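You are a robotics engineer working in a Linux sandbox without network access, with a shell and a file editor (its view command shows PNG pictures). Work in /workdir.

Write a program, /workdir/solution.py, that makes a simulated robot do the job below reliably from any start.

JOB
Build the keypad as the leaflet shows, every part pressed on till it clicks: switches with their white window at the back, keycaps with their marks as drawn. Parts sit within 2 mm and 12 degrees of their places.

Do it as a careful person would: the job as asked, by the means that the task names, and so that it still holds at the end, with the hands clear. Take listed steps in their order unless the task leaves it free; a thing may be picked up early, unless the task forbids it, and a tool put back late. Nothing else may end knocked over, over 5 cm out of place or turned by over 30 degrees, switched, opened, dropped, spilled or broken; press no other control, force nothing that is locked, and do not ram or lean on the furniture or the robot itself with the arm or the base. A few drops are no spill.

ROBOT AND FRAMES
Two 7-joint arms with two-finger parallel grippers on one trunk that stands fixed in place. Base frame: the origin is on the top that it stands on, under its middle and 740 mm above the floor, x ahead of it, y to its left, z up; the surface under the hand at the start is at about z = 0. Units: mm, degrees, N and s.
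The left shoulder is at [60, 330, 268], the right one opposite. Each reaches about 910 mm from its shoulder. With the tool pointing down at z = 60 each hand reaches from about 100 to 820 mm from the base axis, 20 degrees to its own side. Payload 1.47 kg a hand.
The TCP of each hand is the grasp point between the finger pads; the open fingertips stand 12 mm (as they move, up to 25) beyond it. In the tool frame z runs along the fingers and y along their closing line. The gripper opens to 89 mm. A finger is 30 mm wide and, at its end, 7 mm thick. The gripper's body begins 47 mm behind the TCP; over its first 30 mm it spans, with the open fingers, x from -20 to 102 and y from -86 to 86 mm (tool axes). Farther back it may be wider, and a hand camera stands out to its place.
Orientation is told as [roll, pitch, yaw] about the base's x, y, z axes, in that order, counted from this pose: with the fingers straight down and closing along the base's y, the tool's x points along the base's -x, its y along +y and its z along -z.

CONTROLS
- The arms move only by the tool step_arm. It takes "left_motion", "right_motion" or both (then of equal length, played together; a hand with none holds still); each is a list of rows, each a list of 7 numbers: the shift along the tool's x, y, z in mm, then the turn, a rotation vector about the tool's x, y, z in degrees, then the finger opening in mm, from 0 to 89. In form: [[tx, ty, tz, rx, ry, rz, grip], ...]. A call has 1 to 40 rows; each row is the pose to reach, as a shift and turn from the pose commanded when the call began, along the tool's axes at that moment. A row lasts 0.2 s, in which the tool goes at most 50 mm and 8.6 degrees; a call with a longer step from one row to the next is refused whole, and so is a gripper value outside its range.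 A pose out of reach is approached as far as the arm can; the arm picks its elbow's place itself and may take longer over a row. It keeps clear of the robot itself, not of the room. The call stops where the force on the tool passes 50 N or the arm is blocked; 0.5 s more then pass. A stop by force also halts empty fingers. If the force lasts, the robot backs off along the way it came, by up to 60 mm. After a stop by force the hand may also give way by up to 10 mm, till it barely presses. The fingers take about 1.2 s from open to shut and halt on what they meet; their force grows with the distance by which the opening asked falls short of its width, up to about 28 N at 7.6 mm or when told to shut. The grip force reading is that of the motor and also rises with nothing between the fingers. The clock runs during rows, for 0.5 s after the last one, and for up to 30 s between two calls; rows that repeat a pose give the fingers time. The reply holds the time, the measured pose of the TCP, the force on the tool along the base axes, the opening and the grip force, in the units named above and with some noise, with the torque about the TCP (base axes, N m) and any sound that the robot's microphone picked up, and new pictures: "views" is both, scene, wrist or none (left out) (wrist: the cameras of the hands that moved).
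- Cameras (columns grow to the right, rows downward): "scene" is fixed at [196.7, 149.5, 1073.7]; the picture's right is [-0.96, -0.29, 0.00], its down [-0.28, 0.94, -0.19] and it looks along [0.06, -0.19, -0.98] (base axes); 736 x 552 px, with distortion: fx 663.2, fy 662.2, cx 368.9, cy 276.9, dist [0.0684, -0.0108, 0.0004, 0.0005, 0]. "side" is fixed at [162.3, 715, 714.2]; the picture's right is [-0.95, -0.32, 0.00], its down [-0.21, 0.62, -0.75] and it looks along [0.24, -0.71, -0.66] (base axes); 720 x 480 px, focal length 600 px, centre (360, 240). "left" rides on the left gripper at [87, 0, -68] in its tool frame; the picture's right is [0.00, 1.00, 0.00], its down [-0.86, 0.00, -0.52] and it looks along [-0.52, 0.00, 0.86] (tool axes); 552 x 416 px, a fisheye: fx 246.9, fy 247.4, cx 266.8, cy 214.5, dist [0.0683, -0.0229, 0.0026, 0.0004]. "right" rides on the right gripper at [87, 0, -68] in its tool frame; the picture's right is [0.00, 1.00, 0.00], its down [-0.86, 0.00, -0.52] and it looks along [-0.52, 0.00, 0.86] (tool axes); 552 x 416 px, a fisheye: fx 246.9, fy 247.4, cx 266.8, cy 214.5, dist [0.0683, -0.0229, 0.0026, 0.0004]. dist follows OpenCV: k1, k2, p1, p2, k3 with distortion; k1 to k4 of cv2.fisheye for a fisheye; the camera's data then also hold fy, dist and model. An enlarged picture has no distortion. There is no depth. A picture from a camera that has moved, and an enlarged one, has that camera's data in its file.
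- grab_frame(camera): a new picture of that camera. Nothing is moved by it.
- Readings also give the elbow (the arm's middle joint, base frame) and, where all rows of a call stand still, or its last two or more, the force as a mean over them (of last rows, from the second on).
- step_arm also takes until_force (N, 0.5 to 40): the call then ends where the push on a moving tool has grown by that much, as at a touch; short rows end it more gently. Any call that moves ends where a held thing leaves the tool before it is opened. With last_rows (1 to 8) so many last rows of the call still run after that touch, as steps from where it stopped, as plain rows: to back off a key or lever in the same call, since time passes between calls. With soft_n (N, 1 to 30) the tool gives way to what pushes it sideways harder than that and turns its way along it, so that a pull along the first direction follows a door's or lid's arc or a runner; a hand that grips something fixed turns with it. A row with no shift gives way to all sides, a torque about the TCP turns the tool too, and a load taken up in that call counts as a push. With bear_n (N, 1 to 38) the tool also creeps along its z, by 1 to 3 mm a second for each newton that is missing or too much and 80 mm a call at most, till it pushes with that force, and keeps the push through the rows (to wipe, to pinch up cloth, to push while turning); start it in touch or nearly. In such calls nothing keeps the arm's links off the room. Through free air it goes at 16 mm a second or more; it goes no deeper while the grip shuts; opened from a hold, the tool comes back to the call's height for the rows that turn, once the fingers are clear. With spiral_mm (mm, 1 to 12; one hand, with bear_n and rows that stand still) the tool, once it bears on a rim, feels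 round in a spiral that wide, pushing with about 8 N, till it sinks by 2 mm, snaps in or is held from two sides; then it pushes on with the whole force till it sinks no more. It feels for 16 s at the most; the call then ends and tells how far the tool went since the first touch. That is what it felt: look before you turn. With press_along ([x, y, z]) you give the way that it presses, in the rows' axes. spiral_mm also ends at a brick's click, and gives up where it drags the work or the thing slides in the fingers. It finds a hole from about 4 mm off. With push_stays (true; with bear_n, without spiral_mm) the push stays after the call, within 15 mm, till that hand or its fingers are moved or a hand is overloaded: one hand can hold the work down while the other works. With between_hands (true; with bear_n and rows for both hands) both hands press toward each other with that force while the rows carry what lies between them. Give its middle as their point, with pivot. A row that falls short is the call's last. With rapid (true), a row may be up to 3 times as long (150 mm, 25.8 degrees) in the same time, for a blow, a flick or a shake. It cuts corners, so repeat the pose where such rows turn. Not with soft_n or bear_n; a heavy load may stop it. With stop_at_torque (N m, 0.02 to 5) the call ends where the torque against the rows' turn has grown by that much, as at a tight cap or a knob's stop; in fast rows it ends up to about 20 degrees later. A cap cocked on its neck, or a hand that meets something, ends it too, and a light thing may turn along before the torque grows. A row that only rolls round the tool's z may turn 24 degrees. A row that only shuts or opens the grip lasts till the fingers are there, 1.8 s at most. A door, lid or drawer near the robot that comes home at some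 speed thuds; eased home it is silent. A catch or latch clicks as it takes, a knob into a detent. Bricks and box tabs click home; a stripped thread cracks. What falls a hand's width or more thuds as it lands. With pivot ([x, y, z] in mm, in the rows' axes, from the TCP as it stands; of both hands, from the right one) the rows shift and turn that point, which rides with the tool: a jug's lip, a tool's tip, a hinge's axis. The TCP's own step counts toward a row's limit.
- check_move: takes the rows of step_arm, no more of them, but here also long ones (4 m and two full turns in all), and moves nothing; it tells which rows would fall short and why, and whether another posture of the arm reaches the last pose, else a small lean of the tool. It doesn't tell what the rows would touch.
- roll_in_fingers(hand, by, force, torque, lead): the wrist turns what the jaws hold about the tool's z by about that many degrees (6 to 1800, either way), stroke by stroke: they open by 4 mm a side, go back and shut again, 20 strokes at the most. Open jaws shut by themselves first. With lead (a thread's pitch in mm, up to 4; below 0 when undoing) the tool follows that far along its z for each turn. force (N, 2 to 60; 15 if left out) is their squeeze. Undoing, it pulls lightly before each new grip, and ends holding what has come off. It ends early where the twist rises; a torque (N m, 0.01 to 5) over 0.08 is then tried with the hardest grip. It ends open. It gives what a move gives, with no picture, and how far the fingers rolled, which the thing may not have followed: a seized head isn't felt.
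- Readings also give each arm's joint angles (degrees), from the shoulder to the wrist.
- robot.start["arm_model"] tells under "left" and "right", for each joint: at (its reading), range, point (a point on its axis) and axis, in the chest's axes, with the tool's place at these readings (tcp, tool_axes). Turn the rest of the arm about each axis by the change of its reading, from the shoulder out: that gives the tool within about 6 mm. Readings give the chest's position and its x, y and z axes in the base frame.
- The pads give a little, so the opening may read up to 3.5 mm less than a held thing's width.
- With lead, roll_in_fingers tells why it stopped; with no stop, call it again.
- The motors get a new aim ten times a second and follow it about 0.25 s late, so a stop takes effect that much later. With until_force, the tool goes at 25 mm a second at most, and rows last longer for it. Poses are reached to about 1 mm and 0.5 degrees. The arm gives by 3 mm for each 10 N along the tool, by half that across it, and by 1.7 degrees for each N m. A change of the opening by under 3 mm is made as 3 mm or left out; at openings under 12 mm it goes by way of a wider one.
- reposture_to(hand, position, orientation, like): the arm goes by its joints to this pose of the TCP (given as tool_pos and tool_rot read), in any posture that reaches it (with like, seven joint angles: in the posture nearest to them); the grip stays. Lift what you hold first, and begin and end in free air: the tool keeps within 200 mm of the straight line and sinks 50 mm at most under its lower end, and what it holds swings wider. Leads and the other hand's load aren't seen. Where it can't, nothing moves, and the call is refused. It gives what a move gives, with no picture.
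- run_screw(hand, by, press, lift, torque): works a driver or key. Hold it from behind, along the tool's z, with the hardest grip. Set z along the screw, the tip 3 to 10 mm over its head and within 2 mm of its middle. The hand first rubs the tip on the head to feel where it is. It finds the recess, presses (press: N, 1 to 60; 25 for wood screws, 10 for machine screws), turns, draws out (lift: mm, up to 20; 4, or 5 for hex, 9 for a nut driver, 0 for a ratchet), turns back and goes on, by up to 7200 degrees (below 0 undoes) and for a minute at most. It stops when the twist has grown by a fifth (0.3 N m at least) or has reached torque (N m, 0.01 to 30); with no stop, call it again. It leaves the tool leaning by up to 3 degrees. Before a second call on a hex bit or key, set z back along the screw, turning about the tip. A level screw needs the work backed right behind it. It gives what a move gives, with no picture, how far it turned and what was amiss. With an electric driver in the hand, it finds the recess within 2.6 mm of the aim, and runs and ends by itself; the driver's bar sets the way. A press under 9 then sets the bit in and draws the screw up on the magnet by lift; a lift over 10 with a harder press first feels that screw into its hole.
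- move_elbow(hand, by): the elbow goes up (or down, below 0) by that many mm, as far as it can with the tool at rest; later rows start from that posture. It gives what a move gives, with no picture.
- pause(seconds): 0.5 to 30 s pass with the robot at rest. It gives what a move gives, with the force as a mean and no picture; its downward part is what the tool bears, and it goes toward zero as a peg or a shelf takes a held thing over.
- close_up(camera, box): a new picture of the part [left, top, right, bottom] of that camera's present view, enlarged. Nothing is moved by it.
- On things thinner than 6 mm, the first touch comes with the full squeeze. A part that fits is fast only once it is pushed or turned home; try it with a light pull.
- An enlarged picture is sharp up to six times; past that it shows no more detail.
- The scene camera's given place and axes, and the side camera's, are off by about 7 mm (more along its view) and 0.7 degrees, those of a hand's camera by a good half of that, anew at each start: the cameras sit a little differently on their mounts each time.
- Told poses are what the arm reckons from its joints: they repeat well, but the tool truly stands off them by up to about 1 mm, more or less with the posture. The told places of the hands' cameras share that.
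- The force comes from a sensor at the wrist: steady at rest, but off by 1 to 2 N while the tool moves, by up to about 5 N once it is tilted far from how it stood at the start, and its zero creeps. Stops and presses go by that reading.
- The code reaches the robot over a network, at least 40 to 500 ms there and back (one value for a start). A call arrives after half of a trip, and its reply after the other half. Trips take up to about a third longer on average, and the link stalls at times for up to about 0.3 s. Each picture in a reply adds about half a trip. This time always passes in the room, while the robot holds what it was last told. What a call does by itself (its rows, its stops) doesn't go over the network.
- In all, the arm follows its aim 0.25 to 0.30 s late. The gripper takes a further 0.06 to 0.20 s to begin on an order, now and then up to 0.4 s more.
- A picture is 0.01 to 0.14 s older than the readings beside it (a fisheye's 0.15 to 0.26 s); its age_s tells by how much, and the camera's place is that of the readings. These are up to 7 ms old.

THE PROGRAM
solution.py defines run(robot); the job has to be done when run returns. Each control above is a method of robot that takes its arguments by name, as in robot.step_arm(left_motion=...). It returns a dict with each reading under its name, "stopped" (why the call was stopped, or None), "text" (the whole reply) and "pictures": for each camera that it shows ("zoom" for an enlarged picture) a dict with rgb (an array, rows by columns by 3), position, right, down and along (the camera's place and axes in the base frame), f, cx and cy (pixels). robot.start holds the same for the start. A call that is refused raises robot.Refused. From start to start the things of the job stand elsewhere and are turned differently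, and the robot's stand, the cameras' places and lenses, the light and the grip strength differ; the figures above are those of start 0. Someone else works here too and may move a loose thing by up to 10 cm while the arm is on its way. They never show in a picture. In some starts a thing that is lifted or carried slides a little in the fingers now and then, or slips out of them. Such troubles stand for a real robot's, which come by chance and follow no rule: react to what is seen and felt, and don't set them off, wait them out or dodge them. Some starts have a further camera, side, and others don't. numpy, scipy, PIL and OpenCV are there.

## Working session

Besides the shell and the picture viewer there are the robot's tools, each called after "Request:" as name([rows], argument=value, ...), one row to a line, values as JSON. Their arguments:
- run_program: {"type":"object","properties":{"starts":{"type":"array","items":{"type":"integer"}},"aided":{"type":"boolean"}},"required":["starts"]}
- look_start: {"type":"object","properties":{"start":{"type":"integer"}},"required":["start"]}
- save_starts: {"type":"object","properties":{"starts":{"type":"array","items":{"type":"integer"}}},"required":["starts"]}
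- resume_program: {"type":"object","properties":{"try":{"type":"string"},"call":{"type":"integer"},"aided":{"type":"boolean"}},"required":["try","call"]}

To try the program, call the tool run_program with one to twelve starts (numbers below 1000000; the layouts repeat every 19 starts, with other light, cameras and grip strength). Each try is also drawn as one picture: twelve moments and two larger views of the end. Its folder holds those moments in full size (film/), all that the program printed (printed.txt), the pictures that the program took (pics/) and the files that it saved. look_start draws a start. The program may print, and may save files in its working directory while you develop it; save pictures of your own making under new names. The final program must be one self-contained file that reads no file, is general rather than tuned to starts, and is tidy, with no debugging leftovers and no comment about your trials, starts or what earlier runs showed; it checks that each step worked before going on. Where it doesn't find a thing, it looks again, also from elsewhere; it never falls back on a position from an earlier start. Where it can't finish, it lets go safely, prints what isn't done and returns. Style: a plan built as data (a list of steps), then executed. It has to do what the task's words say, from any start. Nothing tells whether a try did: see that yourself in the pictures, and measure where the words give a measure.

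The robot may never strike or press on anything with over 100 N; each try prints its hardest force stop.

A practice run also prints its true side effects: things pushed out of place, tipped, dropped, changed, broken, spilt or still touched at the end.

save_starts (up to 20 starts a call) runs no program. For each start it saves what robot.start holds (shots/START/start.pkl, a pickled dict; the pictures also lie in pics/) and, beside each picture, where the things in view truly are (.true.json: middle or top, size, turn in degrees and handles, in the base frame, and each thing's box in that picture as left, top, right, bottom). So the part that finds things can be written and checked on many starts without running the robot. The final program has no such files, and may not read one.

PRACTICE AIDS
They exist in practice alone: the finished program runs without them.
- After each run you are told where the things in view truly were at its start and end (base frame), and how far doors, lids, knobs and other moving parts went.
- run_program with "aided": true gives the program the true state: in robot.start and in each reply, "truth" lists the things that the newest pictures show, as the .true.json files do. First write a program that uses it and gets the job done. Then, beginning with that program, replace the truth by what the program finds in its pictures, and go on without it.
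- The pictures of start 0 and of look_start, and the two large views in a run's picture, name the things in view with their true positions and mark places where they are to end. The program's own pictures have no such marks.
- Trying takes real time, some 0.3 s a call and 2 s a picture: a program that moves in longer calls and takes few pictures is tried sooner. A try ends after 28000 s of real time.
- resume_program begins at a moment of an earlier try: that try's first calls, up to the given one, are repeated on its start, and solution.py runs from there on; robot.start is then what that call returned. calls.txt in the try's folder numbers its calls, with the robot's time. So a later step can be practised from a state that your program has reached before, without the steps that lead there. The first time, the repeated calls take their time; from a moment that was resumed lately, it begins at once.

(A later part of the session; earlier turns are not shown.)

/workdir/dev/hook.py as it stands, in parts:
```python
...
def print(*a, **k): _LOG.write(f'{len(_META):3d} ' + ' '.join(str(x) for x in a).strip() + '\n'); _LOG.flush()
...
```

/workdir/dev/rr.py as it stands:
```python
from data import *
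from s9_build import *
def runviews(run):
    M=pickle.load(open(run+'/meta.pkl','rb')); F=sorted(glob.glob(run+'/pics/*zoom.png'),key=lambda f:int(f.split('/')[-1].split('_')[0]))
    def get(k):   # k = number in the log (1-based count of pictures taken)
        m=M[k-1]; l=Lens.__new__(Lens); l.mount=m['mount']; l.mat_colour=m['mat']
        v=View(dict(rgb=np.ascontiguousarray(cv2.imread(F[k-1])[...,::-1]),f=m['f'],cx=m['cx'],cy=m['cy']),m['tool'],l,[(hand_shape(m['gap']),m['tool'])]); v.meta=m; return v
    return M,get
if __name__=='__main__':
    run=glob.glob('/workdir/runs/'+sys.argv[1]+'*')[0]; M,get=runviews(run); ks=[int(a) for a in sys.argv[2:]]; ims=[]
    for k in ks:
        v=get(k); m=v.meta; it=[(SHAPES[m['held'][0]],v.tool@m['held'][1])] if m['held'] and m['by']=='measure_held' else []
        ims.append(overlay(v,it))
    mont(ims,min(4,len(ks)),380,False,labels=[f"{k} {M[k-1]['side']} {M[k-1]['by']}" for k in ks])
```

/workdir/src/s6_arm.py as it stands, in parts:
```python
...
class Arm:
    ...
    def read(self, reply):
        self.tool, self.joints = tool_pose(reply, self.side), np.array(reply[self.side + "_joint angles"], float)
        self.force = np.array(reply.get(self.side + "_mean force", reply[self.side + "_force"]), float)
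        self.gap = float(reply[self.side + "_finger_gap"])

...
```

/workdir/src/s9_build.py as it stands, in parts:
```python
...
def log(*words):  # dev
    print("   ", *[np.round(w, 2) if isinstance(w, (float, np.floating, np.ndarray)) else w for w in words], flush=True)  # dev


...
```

```bash
cd /workdir; python - <<'E'
import re,numpy as np
np.set_printoptions(suppress=True,precision=2,linewidth=200)
rows=[]
for r in (17,10,3,11):
    L=open(f'runs/017_start{r}/log.txt').read().splitlines(); L=[l for l in L if 'REPLY' not in l]
    for i,l in enumerate(L):
        if ' singles ' in l and ' held ' in L[i+2]:
            s=[np.array(x.split(),float) for x in re.findall(r'\[([^\]]*)\]',l)]
            h=np.array(re.findall(r'\[([^\]]*)\]',L[i+2])[0].split(),float)
            p=[x for x in L[:i] if ' pick ' in x or 'handover' in x][-1].split()[2:4]
            print(r,l.split()[0],p[0][0],p[1][:4],'z',np.array([x[2] for x in s]),h[2],'x',np.array([x[0] for x in s]),h[0]); rows.append([x[2] for x in s]+[h[2]])
R=np.array(rows); print(R.mean(0),R.std(0),(R[:,:4]-R[:,4:]).std(0))
E
dev/lg 017_start10 calib; cd dev; python rr.py 017_start10 72 73 74 75; cp v.png v1.png; python rr.py 017_start11 119 120 121 122; python -c "
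import cv2,numpy as np; cv2.imwrite('v.png',cv2.resize(np.vstack([cv2.imread('v1.png'),cv2.imread('v.png')]),None,fx=.7,fy=.7))"
```

```text
17 72 l swit z [-1.42 -1.56 -1.   -0.89] 0.94 x [0.67 1.02 0.75 0.61] 0.41
17 82 l swit z [-0.64  0.46  0.07  0.22] 0.21 x [ 0.32 -0.3   0.07 -0.03] -0.1
17 92 l swit z [-0.9  -1.   -0.17 -0.37] 0.41 x [ 0.43  0.6  -0.26 -0.19] -0.07
17 102 l swit z [-1.79 -1.1  -0.8  -1.18] -0.61 x [0.82 0.75 0.24 0.59] -0.05
17 112 l swit z [-1.2   0.28  0.11  0.25] 0.14 x [ 0.5  -0.09  0.02 -0.24] -0.07
17 122 l swit z [-0.8  -1.   -0.36 -0.4 ] -0.31 x [ 0.39  0.54 -0.01  0.01] -0.1
17 150 l swit z [-0.05 -0.3  -0.41 -0.1 ] -0.72 x [ 0.11  0.19  0.05 -1.31] -0.3
17 156 l [-0. z [-1.7  -0.28  0.33  0.71] 0.03 x [ 0.73  0.53 -0.27 -0.65] -0.12
10 95 l swit z [-1.48 -0.79 -0.9  -0.53] -0.21 x [0.71 0.64 0.73 0.35] 0.12
10 105 l swit z [-1.61 -2.32 -1.74 -1.18] -0.96 x [1.02 1.51 0.84 0.26] -0.03
10 115 l swit z [-1.44 -1.35 -0.42 -0.23] -0.28 x [ 0.76  0.61 -0.14 -0.41] -0.1
10 125 l swit z [-0.62 -2.   -0.53 -0.02] -0.4 x [ 0.41  1.09 -0.03 -0.46] -0.13
10 133 r swit z [-0.42 -0.54  0.24  0.59] -0.22 x [ 0.25  0.29 -0.47 -0.96] -0.26
10 167 l swit z [-1.76 -1.12 -1.47 -1.49] -0.88 x [ 0.89 -0.07  0.41  0.54] -0.13
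10 177 l swit z [-0.17  0.04  0.1   0.06] 0.21 x [ 0.09 -0.01  0.01  0.11] -0.06
10 185 l swit z [-0.21 -0.45 -0.43 -0.47] 0.13 x [ 0.12  0.3  -0.2  -0.06] -0.58
10 193 l swit z [ 0.02 -0.91  0.38  0.58] 0.2 x [ 0.02  0.61 -0.18 -0.39] -0.08
3 71 l swit z [-0.76 -1.41 -0.11 -0.05] 0.15 x [0.44 0.87 0.26 0.17] 0.01
3 81 l swit z [-0.91  0.32  0.33 -0.32] -0.06 x [ 0.67 -0.28 -0.02  0.22] 0.12
3 91 l swit z [-0.61 -1.38 -0.03 -0.06] -0.03 x [ 0.4   0.74 -0.13 -0.16] -0.12
3 101 l swit z [-1.05 -1.53 -0.33 -0.26] 0.18 x [0.44 1.07 0.32 0.29] 0.07
3 111 r swit z [-0.85 -1.63 -0.71 -0.32] 0.83 x [0.28 1.23 0.55 0.37] 0.2
3 121 l swit z [-0.16 -0.01  0.19  0.62] 0.71 x [ 0.11 -0.03  0.11 -0.39] 0.37
3 129 r swit z [-0.67 -0.88 -0.64 -0.13] -0.24 x [ 0.4   0.48  0.25 -0.26] -0.04
3 139 l disp z [ 0.09 -0.39  0.2   0.13] 0.0 x [ 0.05  0.09 -0.    0.13] 0.03
3 151 l cont z [-0.56 -0.52 -0.83 -1.  ] -0.65 x [0.17 0.31 0.17 0.13] 0.04
3 159 l cont z [-0.83 -0.96 -0.5   0.87] -0.07 x [ 0.46  0.51 -0.02 -1.37] -0.24
3 167 l cont z [-0.01 -0.52  0.08  0.94] 0.18 x [-0.02  0.38 -0.1  -1.07] -0.29
11 72 l swit z [-0.13  0.03  0.53  0.48] 0.29 x [-0.24  0.13 -0.21 -0.18] 0.12
11 82 l swit z [-1.02 -1.61 -0.27 -0.98] -0.76 x [0.57 0.99 0.14 0.54] 0.04
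11 92 l swit z [-0.81 -0.82 -0.62 -0.55] -0.53 x [ 0.57  0.45 -0.01 -0.09] -0.14
11 102 l swit z [-1.82 -1.69 -0.64 -0.22] -0.37 x [ 0.82  1.3   0.13 -0.26] -0.0
11 112 l swit z [-1.46 -1.55 -1.02 -1.08] -0.4 x [0.57 1.44 0.67 0.54] -0.02
11 139 r swit z [1.47 0.76 0.94 0.99] 0.28 x [-1.11 -0.59 -0.88 -1.08] -0.25
11 145 r [-0. z [-0.06 -0.38 -0.09  0.07] 0.03 x [0.   0.3  0.21 0.14] 0.23
11 155 r disp z [ 0.04 -0.06 -0.5   0.08] -0.3 x [-0.22  0.14  0.25 -0.67] -0.22
11 165 r cont z [ 0.03 -0.43 -0.78  0.3 ] -0.42 x [ 0.14  0.11  0.6  -0.65] -0.15
[-0.71 -0.77 -0.32 -0.13 -0.09] [0.69 0.72 0.55 0.62 0.44] [0.71 0.74 0.51 0.57]
 15 calibrated right 4 0.14 [358.94 -41.64 29.51] -89.66 0.14
 20 calibrated left 4 0.18 [358.43 -41.95 29.29] -89.83 0.16
```

View /workdir/dev/v.png

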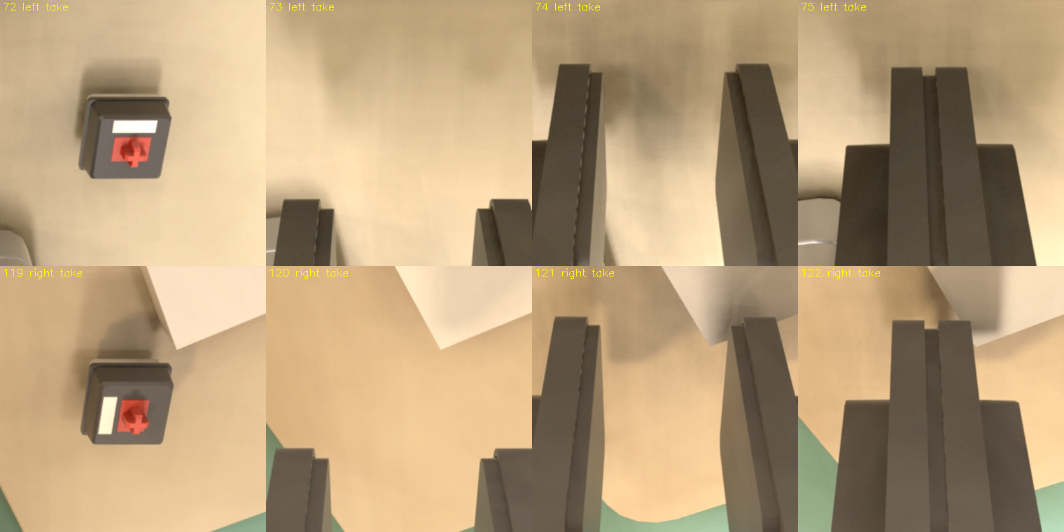

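```bash
cd /workdir; ls; wc -l src/*; cat dev/build.py; cat dev/hook.py
```

```text
bak
dev
pics
runs
shots
solution.py
src
start0
    90 src/s1_geometry.py
   147 src/s2_shape.py
   118 src/s3_models.py
   176 src/s4_view.py
   293 src/s5_find.py
   414 src/s6_arm.py
   149 src/s7_bench.py
   196 src/s8_grips.py
   425 src/s9_build.py
  2008 total
import re, sys, glob
def build(extra=None, upto='s9', out='/workdir/solution.py'):
    parts=[]
    for f in sorted(glob.glob('/workdir/src/s*.py')):
        if f.split('/')[-1][:2] > upto: continue
        t=re.sub(r'^from s\d\w* import \*\n+', '', open(f).read(), flags=re.M); parts.append(t.rstrip('\n')+'\n')
    for e in extra or []: parts.append(re.sub(r'^from s\d\w* import \*\n+', '', open(e).read(), flags=re.M))
    open(out,'w').write('\n\n'.join(parts))
if __name__=='__main__': build(sys.argv[2:], sys.argv[1])
np.set_printoptions(suppress=True, linewidth=250, precision=2)
import pickle, time, traceback, sys
_run, _look, _META = run, Arm.look, []
def _spy(self, point, radius, blockers=()):
    v = _look(self, point, radius, blockers)
    _META.append(dict(side=self.side, f=v.f, cx=v.middle[0] + .5, cy=v.middle[1] + .5, tool=v.tool, gap=self.gap, mount=self.lens.mount.copy(), mat=self.lens.mat_colour,
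                      point=point, radius=radius, by=sys._getframe(1).f_code.co_name, held=self.held and (self.held.kind, self.held.pose.copy()), case=self.room.case))
    return v
Arm.look = _spy
_took = Arm.took
def _spy2(self, reply, aim):
    odd = [l for l in reply['text'].splitlines() if not re.match(r'(left|right)_|(left|right) joints allow|time_s|chest|heard: snap$|pictures?|$', l)]
    if odd or reply['stopped']: print('REPLY', self.side, round(reply['time_s']), reply['stopped'], odd)
    return _took(self, reply, aim)
Arm.took = _spy2
_LOG = open('log.txt', 'w')
def print(*a, **k): _LOG.write(f'{len(_META):3d} ' + ' '.join(str(x) for x in a).strip() + '\n'); _LOG.flush()
def run(robot):
    try: _run(robot)
    except BaseException: _LOG.write(traceback.format_exc()); raise
    finally:
        pickle.dump(_META, open('meta.pkl', 'wb')); _LOG.close()
        L = open('log.txt').readlines()
        for l in [l for l in L if 'Trouble' in l][:4] + [l for l in L if re.search('Not done|built|Error', l)][:1]: sys.stdout.write(l[:90].rstrip() + '\n')
```

```bash
cd /workdir; cat src/s9_build.py
```

```text
from s8_grips import *

# ----------------------------------------------------------------------------------------------
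# The plan
# ----------------------------------------------------------------------------------------------


@dataclass
class Step:
    kind: str
    place: tuple  # of the part's own origin, in the case's frame
    mouth: float  # how far above its place the part rests when it misses its hole
    catch: float  # how far above its place it rests before it clicks


CAPS = ["red cap", "white cap", "blue cap", "yellow cap", "grey cap", "green cap"]
PLAN = [
    *[Step("switch", (*at, 0.0), 5.3, 1.0) for at in KEY_PLACES],
    Step("display", (-32.0, 44.0, 11.2), 5.5, 1.0),
    Step("controller", (40.0, 30.0, 11.0), 5.6, 1.0),
    *[Step(cap, (*at, 6.8), 3.5, 1.0) for cap, at in zip(CAPS, KEY_PLACES)],
    *[Step("knob", (*at, 2.5), 10.3, 1.0) for at in SHAFT_PLACES],
]

STATIONS = {"left": [(400, 400), (250, 380), (230, 200), (420, 200), (420, 10), (230, 10)],
            "right": [(250, -380), (420, -350), (420, -170), (230, -170)]}
TRUSTED = 0.55  # the merit from which a fit counts as a sighting
ATTEMPTS = 6  # at each step
FEEL = [(0.0, 0.0)] + [tuple(p) for r, n in ((0.55, 6), (1.1, 10), (1.7, 14)) for p in circle(r, 0, n=n)[:, :2]]


def log(*words):  # dev
    print("   ", *[np.round(w, 2) if isinstance(w, (float, np.floating, np.ndarray)) else w for w in words], flush=True)  # dev


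class Builder:
    """Carries out the plan with both arms."""

    def __init__(self, robot):
        self.bench = Bench()
        self.arms = left, right = [Arm(robot, side, self.bench) for side in STATIONS]
        left.other, right.other = right, left
        self.todo, self.surveys = list(PLAN), 0

    # ---- Looking --------------------------------------------------------------------------------

    def overview(self, arm):
        """Pictures of an arm's half of the bench, from other places each time."""
        views = []
        if not arm.held:
            arm.opening = 89.0
        for station in STATIONS[arm.side]:
            point = np.r_[station, MAT_TOP] + turn(Z, 137 * self.surveys) @ X * (30 if self.surveys else 0)
            eyes = [point + (dx, dy * np.sign(point[1]), 340) for dx, dy in ((0, 0), (60, 0), (0, -60), (60, -110))]
            views += arm.look_from([arm.vantage(point, eyes, arm.tool, tilts=(28,), radius=0)], point, 200)
        return views

    def calibrate(self, arm):
        """Finds where an arm's camera sits, from pictures of the case and of the fingers."""
        for turned in 0, 45, 20:
            point, views = self.bench.case[:3, 3], []
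            for yaw, tilt in (0, 0), (90, 25), (180, 0), (270, 20):
                found = (arm.vantage(point, [point + 230 * turn(Z, a) @ turn(Y, tilt - 26) @ Z], arm.tool, [a], (tilt,), 5)
                         for a in yaw + turned + np.array([0, 30, -30]))
                views += arm.look_from([next(filter(None, found), None)], point, 100)
            case, misfit = calibrate(arm.lens, arm.look(apply(arm.tool, Z * 10), 66), views, self.bench.case)
            log("calibrated", arm.side, len(views), misfit, case[:3, 3], yaw_of(case), tilt_of(case))  # dev
            if misfit < 0.8:
                self.bench.case, arm.lens.mat_colour = flat_pose(*case[:2, 3], PLATE_TOP, yaw_of(case)), mat_colour(views, case)
                return
            self.bench.find_case([views])
        raise Trouble(f"the {arm.side} camera can't be calibrated")

    def inspect(self, point):
        """Looks at a place from three sides, and notes what lies there."""
        for start in 0, 22:
            plans = [(arm, arm.vantages_round(point, start)) for arm in self.arms]
            arm, places = max(plans, key=lambda plan: len(plan[1]) - 0.3 * plan[0].parked
                              - 0.002 * abs(plan[0].linkage.shoulder[1] - point[1]))
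            if not arm.held:
                arm.opening = 89.0
            views = arm.look_from(places, point, 38, [(CASE, self.bench.case)])
            good, kind, T, sureness = recognise(views, point) if len(views) > 1 else (0.0, None, None, 0.0)
            log("inspect", arm.side, len(views), point, kind, good, sureness, *([] if T is None else [T[:3, 3], tilt_of(T), yaw_of(T)]))  # dev
            if good > TRUSTED:
                part = Part(kind, T, good, sureness)
                if self.bench.is_new(part):
                    self.bench.loose.append(part)
                return True
            if kind is None:
                break
        return False

    def missing(self):
        """The kinds of which fewer parts are known than the plan still needs."""
        known = [part.kind for part in self.bench.loose + [arm.held for arm in self.arms if arm.held]]
        needed = [step.kind for step in self.todo]
        return {kind for kind in needed if known.count(kind) < needed.count(kind)}

    def take_stock(self):
        """Finds the case, what stands round it and every loose part."""
        bench = self.bench
        halves = [self.overview(arm) for arm in sorted(self.arms, key=lambda arm: arm.parked)]
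        views, self.surveys = sum(halves, []), self.surveys + 1
        if not bench.find_case(halves):
            raise Trouble("the case isn't seen")
        for arm in sorted(self.arms, key=lambda arm: arm.parked):
            if arm.lens.mat_colour is None:
                self.calibrate(arm)
        bench.find_fixtures(views)
        if MAT not in bench.fixtures:
            raise Trouble("the mat isn't seen")
        strays = bench.strays(views, bench.measure_room(views), [arm.linkage.shoulder for arm in self.arms])
        log("room", bench.right, bench.left, bench.far, len(bench.fixtures), [(round(s, 2), *p[:2].round().tolist()) for s, p in strays[:24]])  # dev

        def near(part, point, reach):
            return np.linalg.norm((part.centre - point)[:2]) < reach

        bench.loose = [part for part in bench.loose if any(s > 0.06 and near(part, p, 9) for s, p in strays)]
        bench.lumps = []
        for strong in True, False:
            queue = [point for strength, point in strays[:30] if strength > 0.03 and (strength > 0.35) == strong]
            for point in sorted(queue, key=lambda p: -p[1]) if strong else queue:
                if (strong or self.missing()) and not any(near(part, point, part.shape.radius) for part in bench.loose):
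                    if not self.inspect(point) and strong:
                        bench.lumps.append(point)

    def measure_case(self, views):
        """Puts the case where these views show it."""
        bench = self.bench
        for view in views:
            view.blockers += bench.on_case()
        T = fit_pose(views, CASE, bench.case, WIDE[1:] + (0.2, 0.2), bench.case, (9, 9, 2, 0.1, 0.1, 3))
        support = edge_support(views, CASE, T, 0.4)
        log("case", len(views), twist_between(bench.case, T), T[2, 3], support)  # dev
        if support < 0.5:
            raise Trouble("the case isn't where it was")
        bench.case = T

    def measure_held(self, arm):
        """Finds how the part sits between the fingers."""
        part = arm.held
        if arm.gap < arm.width - 3:
            arm.held = None
            raise Trouble(f"the {part.kind} isn't between the fingers")
        before = arm.tool @ part.pose
        views = [arm.look(apply(before, part.shape.centre), part.shape.radius + 12)]
        spread, fits = np.r_[0.4 + 0.6 * before[2, :3] ** 2, 1, 1, 1], []
        for way, angle in itertools.product((0, -1.2, 1.2, 2.5, 4, 6), (0, -6, 6, -13, 13)):
            T = shifted(before, -Z * way) @ pose(turn(part.pose[1, :3], angle))
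            T = fit_pose(views, part.shape, T, FINE, T, spread * (1, 1, 1, *[3 if angle else 1] * 3))
            fits.append((merit(views, part.kind, T) - 0.04 * bool(angle) - 0.01 * bool(way), T))
        good, T = max(fits, key=lambda fit: fit[0])
        log("held", arm.gap, (inv(arm.tool) @ T - part.pose)[:3, 3], turn_of((inv(arm.tool) @ T @ inv(part.pose))[:3, :3]), good, [round(float(f[0]), 2) for f in fits[:11:5]])  # dev
        part.pose = inv(arm.tool) @ T
        return good > 0.4

    # ---- Handling -------------------------------------------------------------------------------

    def take(self, grasp, blockers=()):
        """Looks at a part from two places close by, and shuts the fingers on it."""
        arm, part, hold = grasp.arm, grasp.part, grasp.hold
        arm.set_fingers(grasp.width + 2 * PLAY)
        goal, views = part.pose @ hold, []
        asides = sorted([goal @ pose(p=(0, y, -75)) for y in (-50, 50)], key=lambda T: -T[2, 3]) + [goal @ pose(p=-75 * Z)]
        beside = arm.other.joints if blockers else REST
        first = next((T for T in asides if arm.reaches(T, grasp.joints, beside)), goal @ pose(p=-45 * Z))
        arm.go(first, grasp.joints, alone=not blockers)
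        views.append(arm.look(part.centre, part.shape.radius + 14, blockers))
        arm.reach(goal @ pose(p=-38 * Z))
        views.append(arm.look(part.centre, part.shape.radius + 14, blockers))
        good, T = polished(views, part.kind, part.pose)
        distance, angle = apart(T, part.pose)
        log("refit", good, twist_between(part.pose, T))  # dev
        if good < TRUSTED - 0.1 or distance > 6 or (angle > 12 and part.kind != "knob"):
            raise Trouble(f"the {part.kind} isn't as it was")
        if part.kind == "knob":
            T = T @ pose(turn(Z, -twist_between(part.pose, T)[5]))
        goal = T @ hold
        other, sureness = right_way_round(views, part.kind, T)
        if sureness > max(part.sureness, 0.015):
            T = min((T @ S for S in symmetries(part.kind)), key=lambda choice: apart(choice, other)[1])
        self.bench.failed_grips.append(goal)
        arm.reach(goal @ pose(p=-12 * Z), rest=0)
        arm.move(goal, step=3, until_force=5)
        log("arrived", twist_between(goal, arm.tool), arm.force)  # dev
        if apart(arm.tool, goal)[0] > 2.5:
            arm.move(goal @ pose(p=-30 * Z))
            raise Trouble(f"the fingers met something at the {part.kind}")
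        arm.settle(goal)
        open_at = arm.tool
        views.append(arm.look(part.centre, part.shape.radius + 12, blockers))  # dev
        arm.set_fingers(0.0)
        views.append(arm.look(part.centre, part.shape.radius + 12, blockers))  # dev
        log("singles", *[(inv(goal) @ fit_pose([v], part.shape, T, FINE * 2, T, (4, 4, 4, 0.3, 0.3, 0.5)) - inv(goal) @ T)[:3, 3] for v in views])  # dev
        log("shut", twist_between(goal, open_at), arm.gap, grasp.width, arm.force)  # dev
        if not -3 < arm.gap - grasp.width < 1.5:
            arm.set_fingers(grasp.width + 2 * PLAY)
            arm.move(goal @ pose(p=-30 * Z))
            raise Trouble(f"the fingers didn't shut on the {part.kind} as they should")
        held = shifted(inv(open_at) @ T, -Y * (inv(open_at) @ goal)[1, 3])
        arm.held, arm.width = Part(part.kind, held, good, max(sureness, part.sureness)), arm.gap
        self.bench.failed_grips.pop()

    def pick(self, grasp):
        self.bench.loose.remove(grasp.part)
        log("pick", grasp.arm.side, grasp.part.kind, grasp.part.centre, tilt_of(grasp.part.pose), grasp.cost, grasp.width, apply(grasp.hold, Z * 25.3), grasp.hold[:3, 2])  # dev
        self.take(grasp)
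        grasp.arm.move(shifted(grasp.arm.aim, Z * 12), step=4, rest=0)
        grasp.arm.reach(above(grasp.arm.aim))

    def let_go(self, arm):
        """Opens the fingers and draws them straight back."""
        arm.set_fingers(arm.gap + 2 * PLAY)
        arm.held = None
        arm.move(arm.aim @ pose(p=-10 * Z), step=5, rest=0)
        arm.move(arm.aim @ pose(p=-35 * Z))

    def set_down(self, arm, place, joints):
        """Lowers the part in hand to that pose until it touches, and leaves it there."""
        goal = place @ inv(arm.held.pose)
        arm.go(shifted(goal, Z * 20), joints)
        arm.move(shifted(goal, Z * 2.5), step=4, until_force=5)
        for _ in range(8):
            free = arm.force[2]
            arm.move(shifted(arm.aim, -Z * 0.7), rest=2)
            if arm.force[2] > free + 0.5:
                break
        centre = apply(arm.tool @ arm.held.pose, arm.held.shape.centre)
        log("set down", centre, arm.tool[2, 3] - goal[2, 3], arm.force)  # dev
        self.let_go(arm)
        return centre

    def hand_over(self, giver, T, joints, grasp):
        """The giver holds its part out at T; the other hand takes it."""
        log("handover", giver.side, T[:3, 2], grasp.width, apply(grasp.hold, Z * 25.3), grasp.hold[:3, 2])  # dev
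        giver.go(T, joints)
        self.measure_held(giver)
        grasp.part.pose, grasp.part.sureness = giver.tool @ giver.held.pose, giver.held.sureness
        self.take(grasp, [(hand_shape(giver.gap), giver.tool)])
        self.let_go(giver)
        giver.park()

    def put_back(self, arm):
        """Lays the part in hand on the mat, upright if it can be and else as the hand finds easiest."""
        part = arm.held
        places = standing_places(self.bench, part.kind, 3)
        lying = [pose(R @ part.pose[:3, :3], T[:3, 3]) for T in places for R in [T[:3, :3] @ DOWN]]
        for T in lying:
            lowest = np.vstack([apply(T, part.shape.corners), apply(T @ inv(part.pose), finger_points(arm.gap)) - Z])
            T[2, 3] += MAT_TOP - lowest[:, 2].min()
        found = plan_placing(arm, places) or plan_placing(arm, lying)
        if not found:
            raise Trouble(f"there is no place to lay the {part.kind} down")
        return self.set_down(arm, *found)

    def seats(self, step):
        """The poses in which the part may be fitted."""
        turned = symmetries(step.kind)[::3] if step.kind == "knob" else [pose()]
        return [self.bench.case @ pose(p=step.place) @ S for S in turned]

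    def fetch(self, step):
        """Gets a part into a hand in such a way that it can be fitted: gives the arm, the seat and the posture."""
        for _ in range(8):
            arm = next((arm for arm in self.arms if arm.held), None)
            if arm is None:
                parts = [part for part in self.bench.loose if part.kind == step.kind]
                grasp = plan_pick(self.bench, self.arms, parts, self.seats(step)[::2]) if parts else None
                if not grasp:
                    raise Trouble(f"no {step.kind} can be gripped" if parts else f"no {step.kind} is seen")
                self.pick(grasp)
                continue
            sound = self.measure_held(arm) and arm.held.kind == step.kind
            plumb = sound and -arm.held.pose[2, 2] > math.cos(math.radians(20))
            found = plan_placing(arm, self.seats(step)) if plumb else None
            if found:
                return arm, *found
            upright = plan_placing(arm, standing_places(self.bench, step.kind, 3)) if sound else None
            meeting = plan_handover(self.bench, arm, self.seats(step)[::2]) if sound and not upright else None
            if meeting:
                self.hand_over(arm, *meeting)
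            else:
                self.inspect(self.put_back(arm))
        raise Trouble(f"the {step.kind} can't be got into the right grip")

    # ---- Fitting --------------------------------------------------------------------------------

    def press(self, arm, down, most, depth):
        """Pushes along down, giving way sideways, until a click, so many newtons or so many mm. True for a click."""
        clicks, free, start = arm.clicks, arm.force, arm.tool[:3, 3]
        while arm.clicks == clicks:
            force = arm.force - free
            push, sunk = -force @ down, (arm.tool[:3, 3] - start) @ down
            log("press", sunk, push, force + push * down)  # dev
            if push > most or sunk > depth or not arm.move(
                    shifted(arm.aim, down + 0.12 * (force + push * down)), rest=2):
                break
        log("pressed", arm.clicks > clicks, (arm.tool[:3, 3] - start) @ down, arm.force - free)  # dev
        arm.move(pose(arm.aim[:3, :3], arm.tool[:3, 3]))
        return arm.clicks > clicks

    def insert(self, step, arm, seat, joints):
        """Brings the part in hand over its seat, feels for the hole and pushes it in. True for a click."""
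        in_case = inv(self.bench.case) @ seat

        def tool_at(offset, height):
            seat = self.bench.case @ in_case
            aside = arm.tool[:3, :2] @ offset
            return shifted(seat @ pose(p=Z * height) @ inv(arm.held.pose), aside)

        def height():
            return (inv(self.bench.case @ in_case) @ arm.tool @ arm.held.pose)[2, 3]

        def view_of_case(point, radius):
            return arm.look(point, radius, [(arm.held.shape, arm.tool @ arm.held.pose)])

        arm.go(above(tool_at(FEEL[0], 0), 10), joints)
        high = view_of_case(self.bench.case[:3, 3], 100)
        self.measure_case([high])
        arm.reach(tool_at(FEEL[0], step.mouth + 7))
        if not self.measure_held(arm):
            raise Trouble(f"the {step.kind} has shifted in the fingers")
        self.measure_case([high, view_of_case(seat[:3, 3], 60)])
        for offset in FEEL:
            arm.move(tool_at(offset, step.mouth + 1.2))
            arm.settle(tool_at(offset, step.mouth + 1.2), 0.2)
            free, lead, off = arm.force, arm.aim[:3, 3] - arm.tool[:3, 3], twist_between(tool_at(FEEL[0], step.mouth + 1.2), arm.tool)[:2]
            arm.move(shifted(tool_at(offset, step.mouth - 2.3), lead), step=0.8, rest=2)
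            log("peck", np.array(offset), off, twist_between(tool_at(FEEL[0], height()), arm.tool)[:2], height(), (arm.force - free) @ arm.tool[:3, :3])  # dev
            if height() < step.mouth - 1.6 and arm.force[2] - free[2] < 3:
                break
            arm.move(shifted(arm.aim, Z * 3.5), rest=0)
        else:
            raise Trouble(f"the {step.kind} doesn't go in")
        down = -self.bench.case[:3, 2]
        if height() > step.catch + 2:
            arm.move(shifted(arm.aim, down * (height() - step.catch - 1)), step=1, rest=2, until_force=5)
        clicked = self.press(arm, down, 17, height() + 2)
        log("height", height(), twist_between(tool_at(FEEL[0], height()), arm.tool)[:2])  # dev
        self.let_go(arm)
        return clicked

    def push_home(self, step, part):
        """Presses on a part that sits in its seat with the shut fingers' tips. True for a click."""
        seat = self.bench.case @ pose(p=step.place)
        top = max(solid.corners[:, 2].max() for solid in part.shape.solids if np.abs(solid.corners[:, 0]).min() < 8)
        goals = [seat @ pose(turn(Z, yaw) @ DOWN, push_line(step.kind) + Z * (top + fingertip(0))) for yaw in (90, 270)]
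        choices = [(cost + arm.parked, joints, arm, T) for arm in self.arms for T in goals for cost, joints in [effort(arm, T, 0)]]
        _, joints, arm, goal = min(choices, key=lambda choice: choice[0])
        if joints is None:
            raise Trouble(f"no hand reaches the {step.kind}")
        proud = max(0.0, (inv(seat) @ part.pose)[2, 3])
        arm.set_fingers(0.0)
        arm.go(goal @ pose(p=-Z * (proud + 10)), joints)
        arm.move(goal @ pose(p=-Z * (proud + 1.5)), step=3, rest=2)
        clicked = self.press(arm, goal[:3, 2], 32, proud + 4)
        arm.reach(goal @ pose(p=-45 * Z))
        return arm, clicked

    def look_at_seat(self, step, arm):
        """The part as it sits in its seat, or None."""
        seat, shape = self.bench.case @ pose(p=step.place), SHAPES[step.kind]
        arm.opening = 60.0
        arm.reach(arm.aim)
        views = [arm.look(apply(seat, shape.centre), shape.radius + 25, [(CASE, self.bench.case), *self.bench.on_case()])]
        self.measure_case([arm.look(seat[:3, 3], 70, [(shape, seat)])])
        seat = self.bench.case @ pose(p=step.place)
        T, _ = best_fit(views, shape, [seat @ pose(p=Z * z) for z in (0, 2, 4)], FINE, (0.3, 0.3, 4, 3, 3, 3))
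        good = merit(views, step.kind, T)
        log("seated", twist_between(seat, T), good)  # dev
        return Part(step.kind, T) if good > TRUSTED - 0.1 and np.linalg.norm(twist_between(seat, T)[:2]) < 2 else None

    def fit(self, step):
        """One attempt at a step."""
        seat = self.bench.case @ pose(p=step.place)
        part = next((part for part in self.bench.loose if part.kind == step.kind and tilt_of(part.pose) < 12
                     and np.linalg.norm(twist_between(seat, part.pose)[:3]) < step.mouth - 1), None)
        clicked = False
        if part:
            self.bench.loose.remove(part)
        else:
            arm, *target = self.fetch(step)
            clicked = self.insert(step, arm, *target)
            part = self.look_at_seat(step, arm)
        if part and not clicked:
            arm, clicked = self.push_home(step, part)
            part = self.look_at_seat(step, arm)
        if not part or (inv(self.bench.case) @ part.pose)[2, 3] - step.place[2] > (2.5 if clicked else 1.5):
            raise Trouble(f"the {step.kind} isn't home")
        self.bench.fitted.append(Part(step.kind, pose(p=step.place)))

    def build(self):
        """Works through the plan; after any trouble it takes stock anew before it tries again."""
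        failures, unsure = 0, True
        while self.todo and failures < ATTEMPTS:
            try:
                if unsure:
                    self.take_stock()
                log("==== step", self.todo[0].kind, self.todo[0].place)  # dev
                self.fit(self.todo[0])
                self.todo.pop(0)
                failures, unsure = 0, False
            except Trouble as trouble:
                print(f"Trouble: {trouble}.")
                failures, unsure = failures + 1, True

    def finish(self):
        """Lays down what is still held, and takes the hands away."""
        for arm in sorted(self.arms, key=lambda arm: not arm.held):
            try:
                if arm.held:
                    self.put_back(arm)
                arm.park()
            except Trouble as trouble:
                print(f"Trouble: {trouble}.")


def run(robot):
    builder = Builder(robot)
    builder.build()
    builder.finish()
    for step in builder.todo:
        print(f"Not done: the {step.kind} at {step.place[0]:.0f}, {step.place[1]:.0f} mm from the case's middle.")
    if not builder.todo:
        print("The keypad is built.")
```

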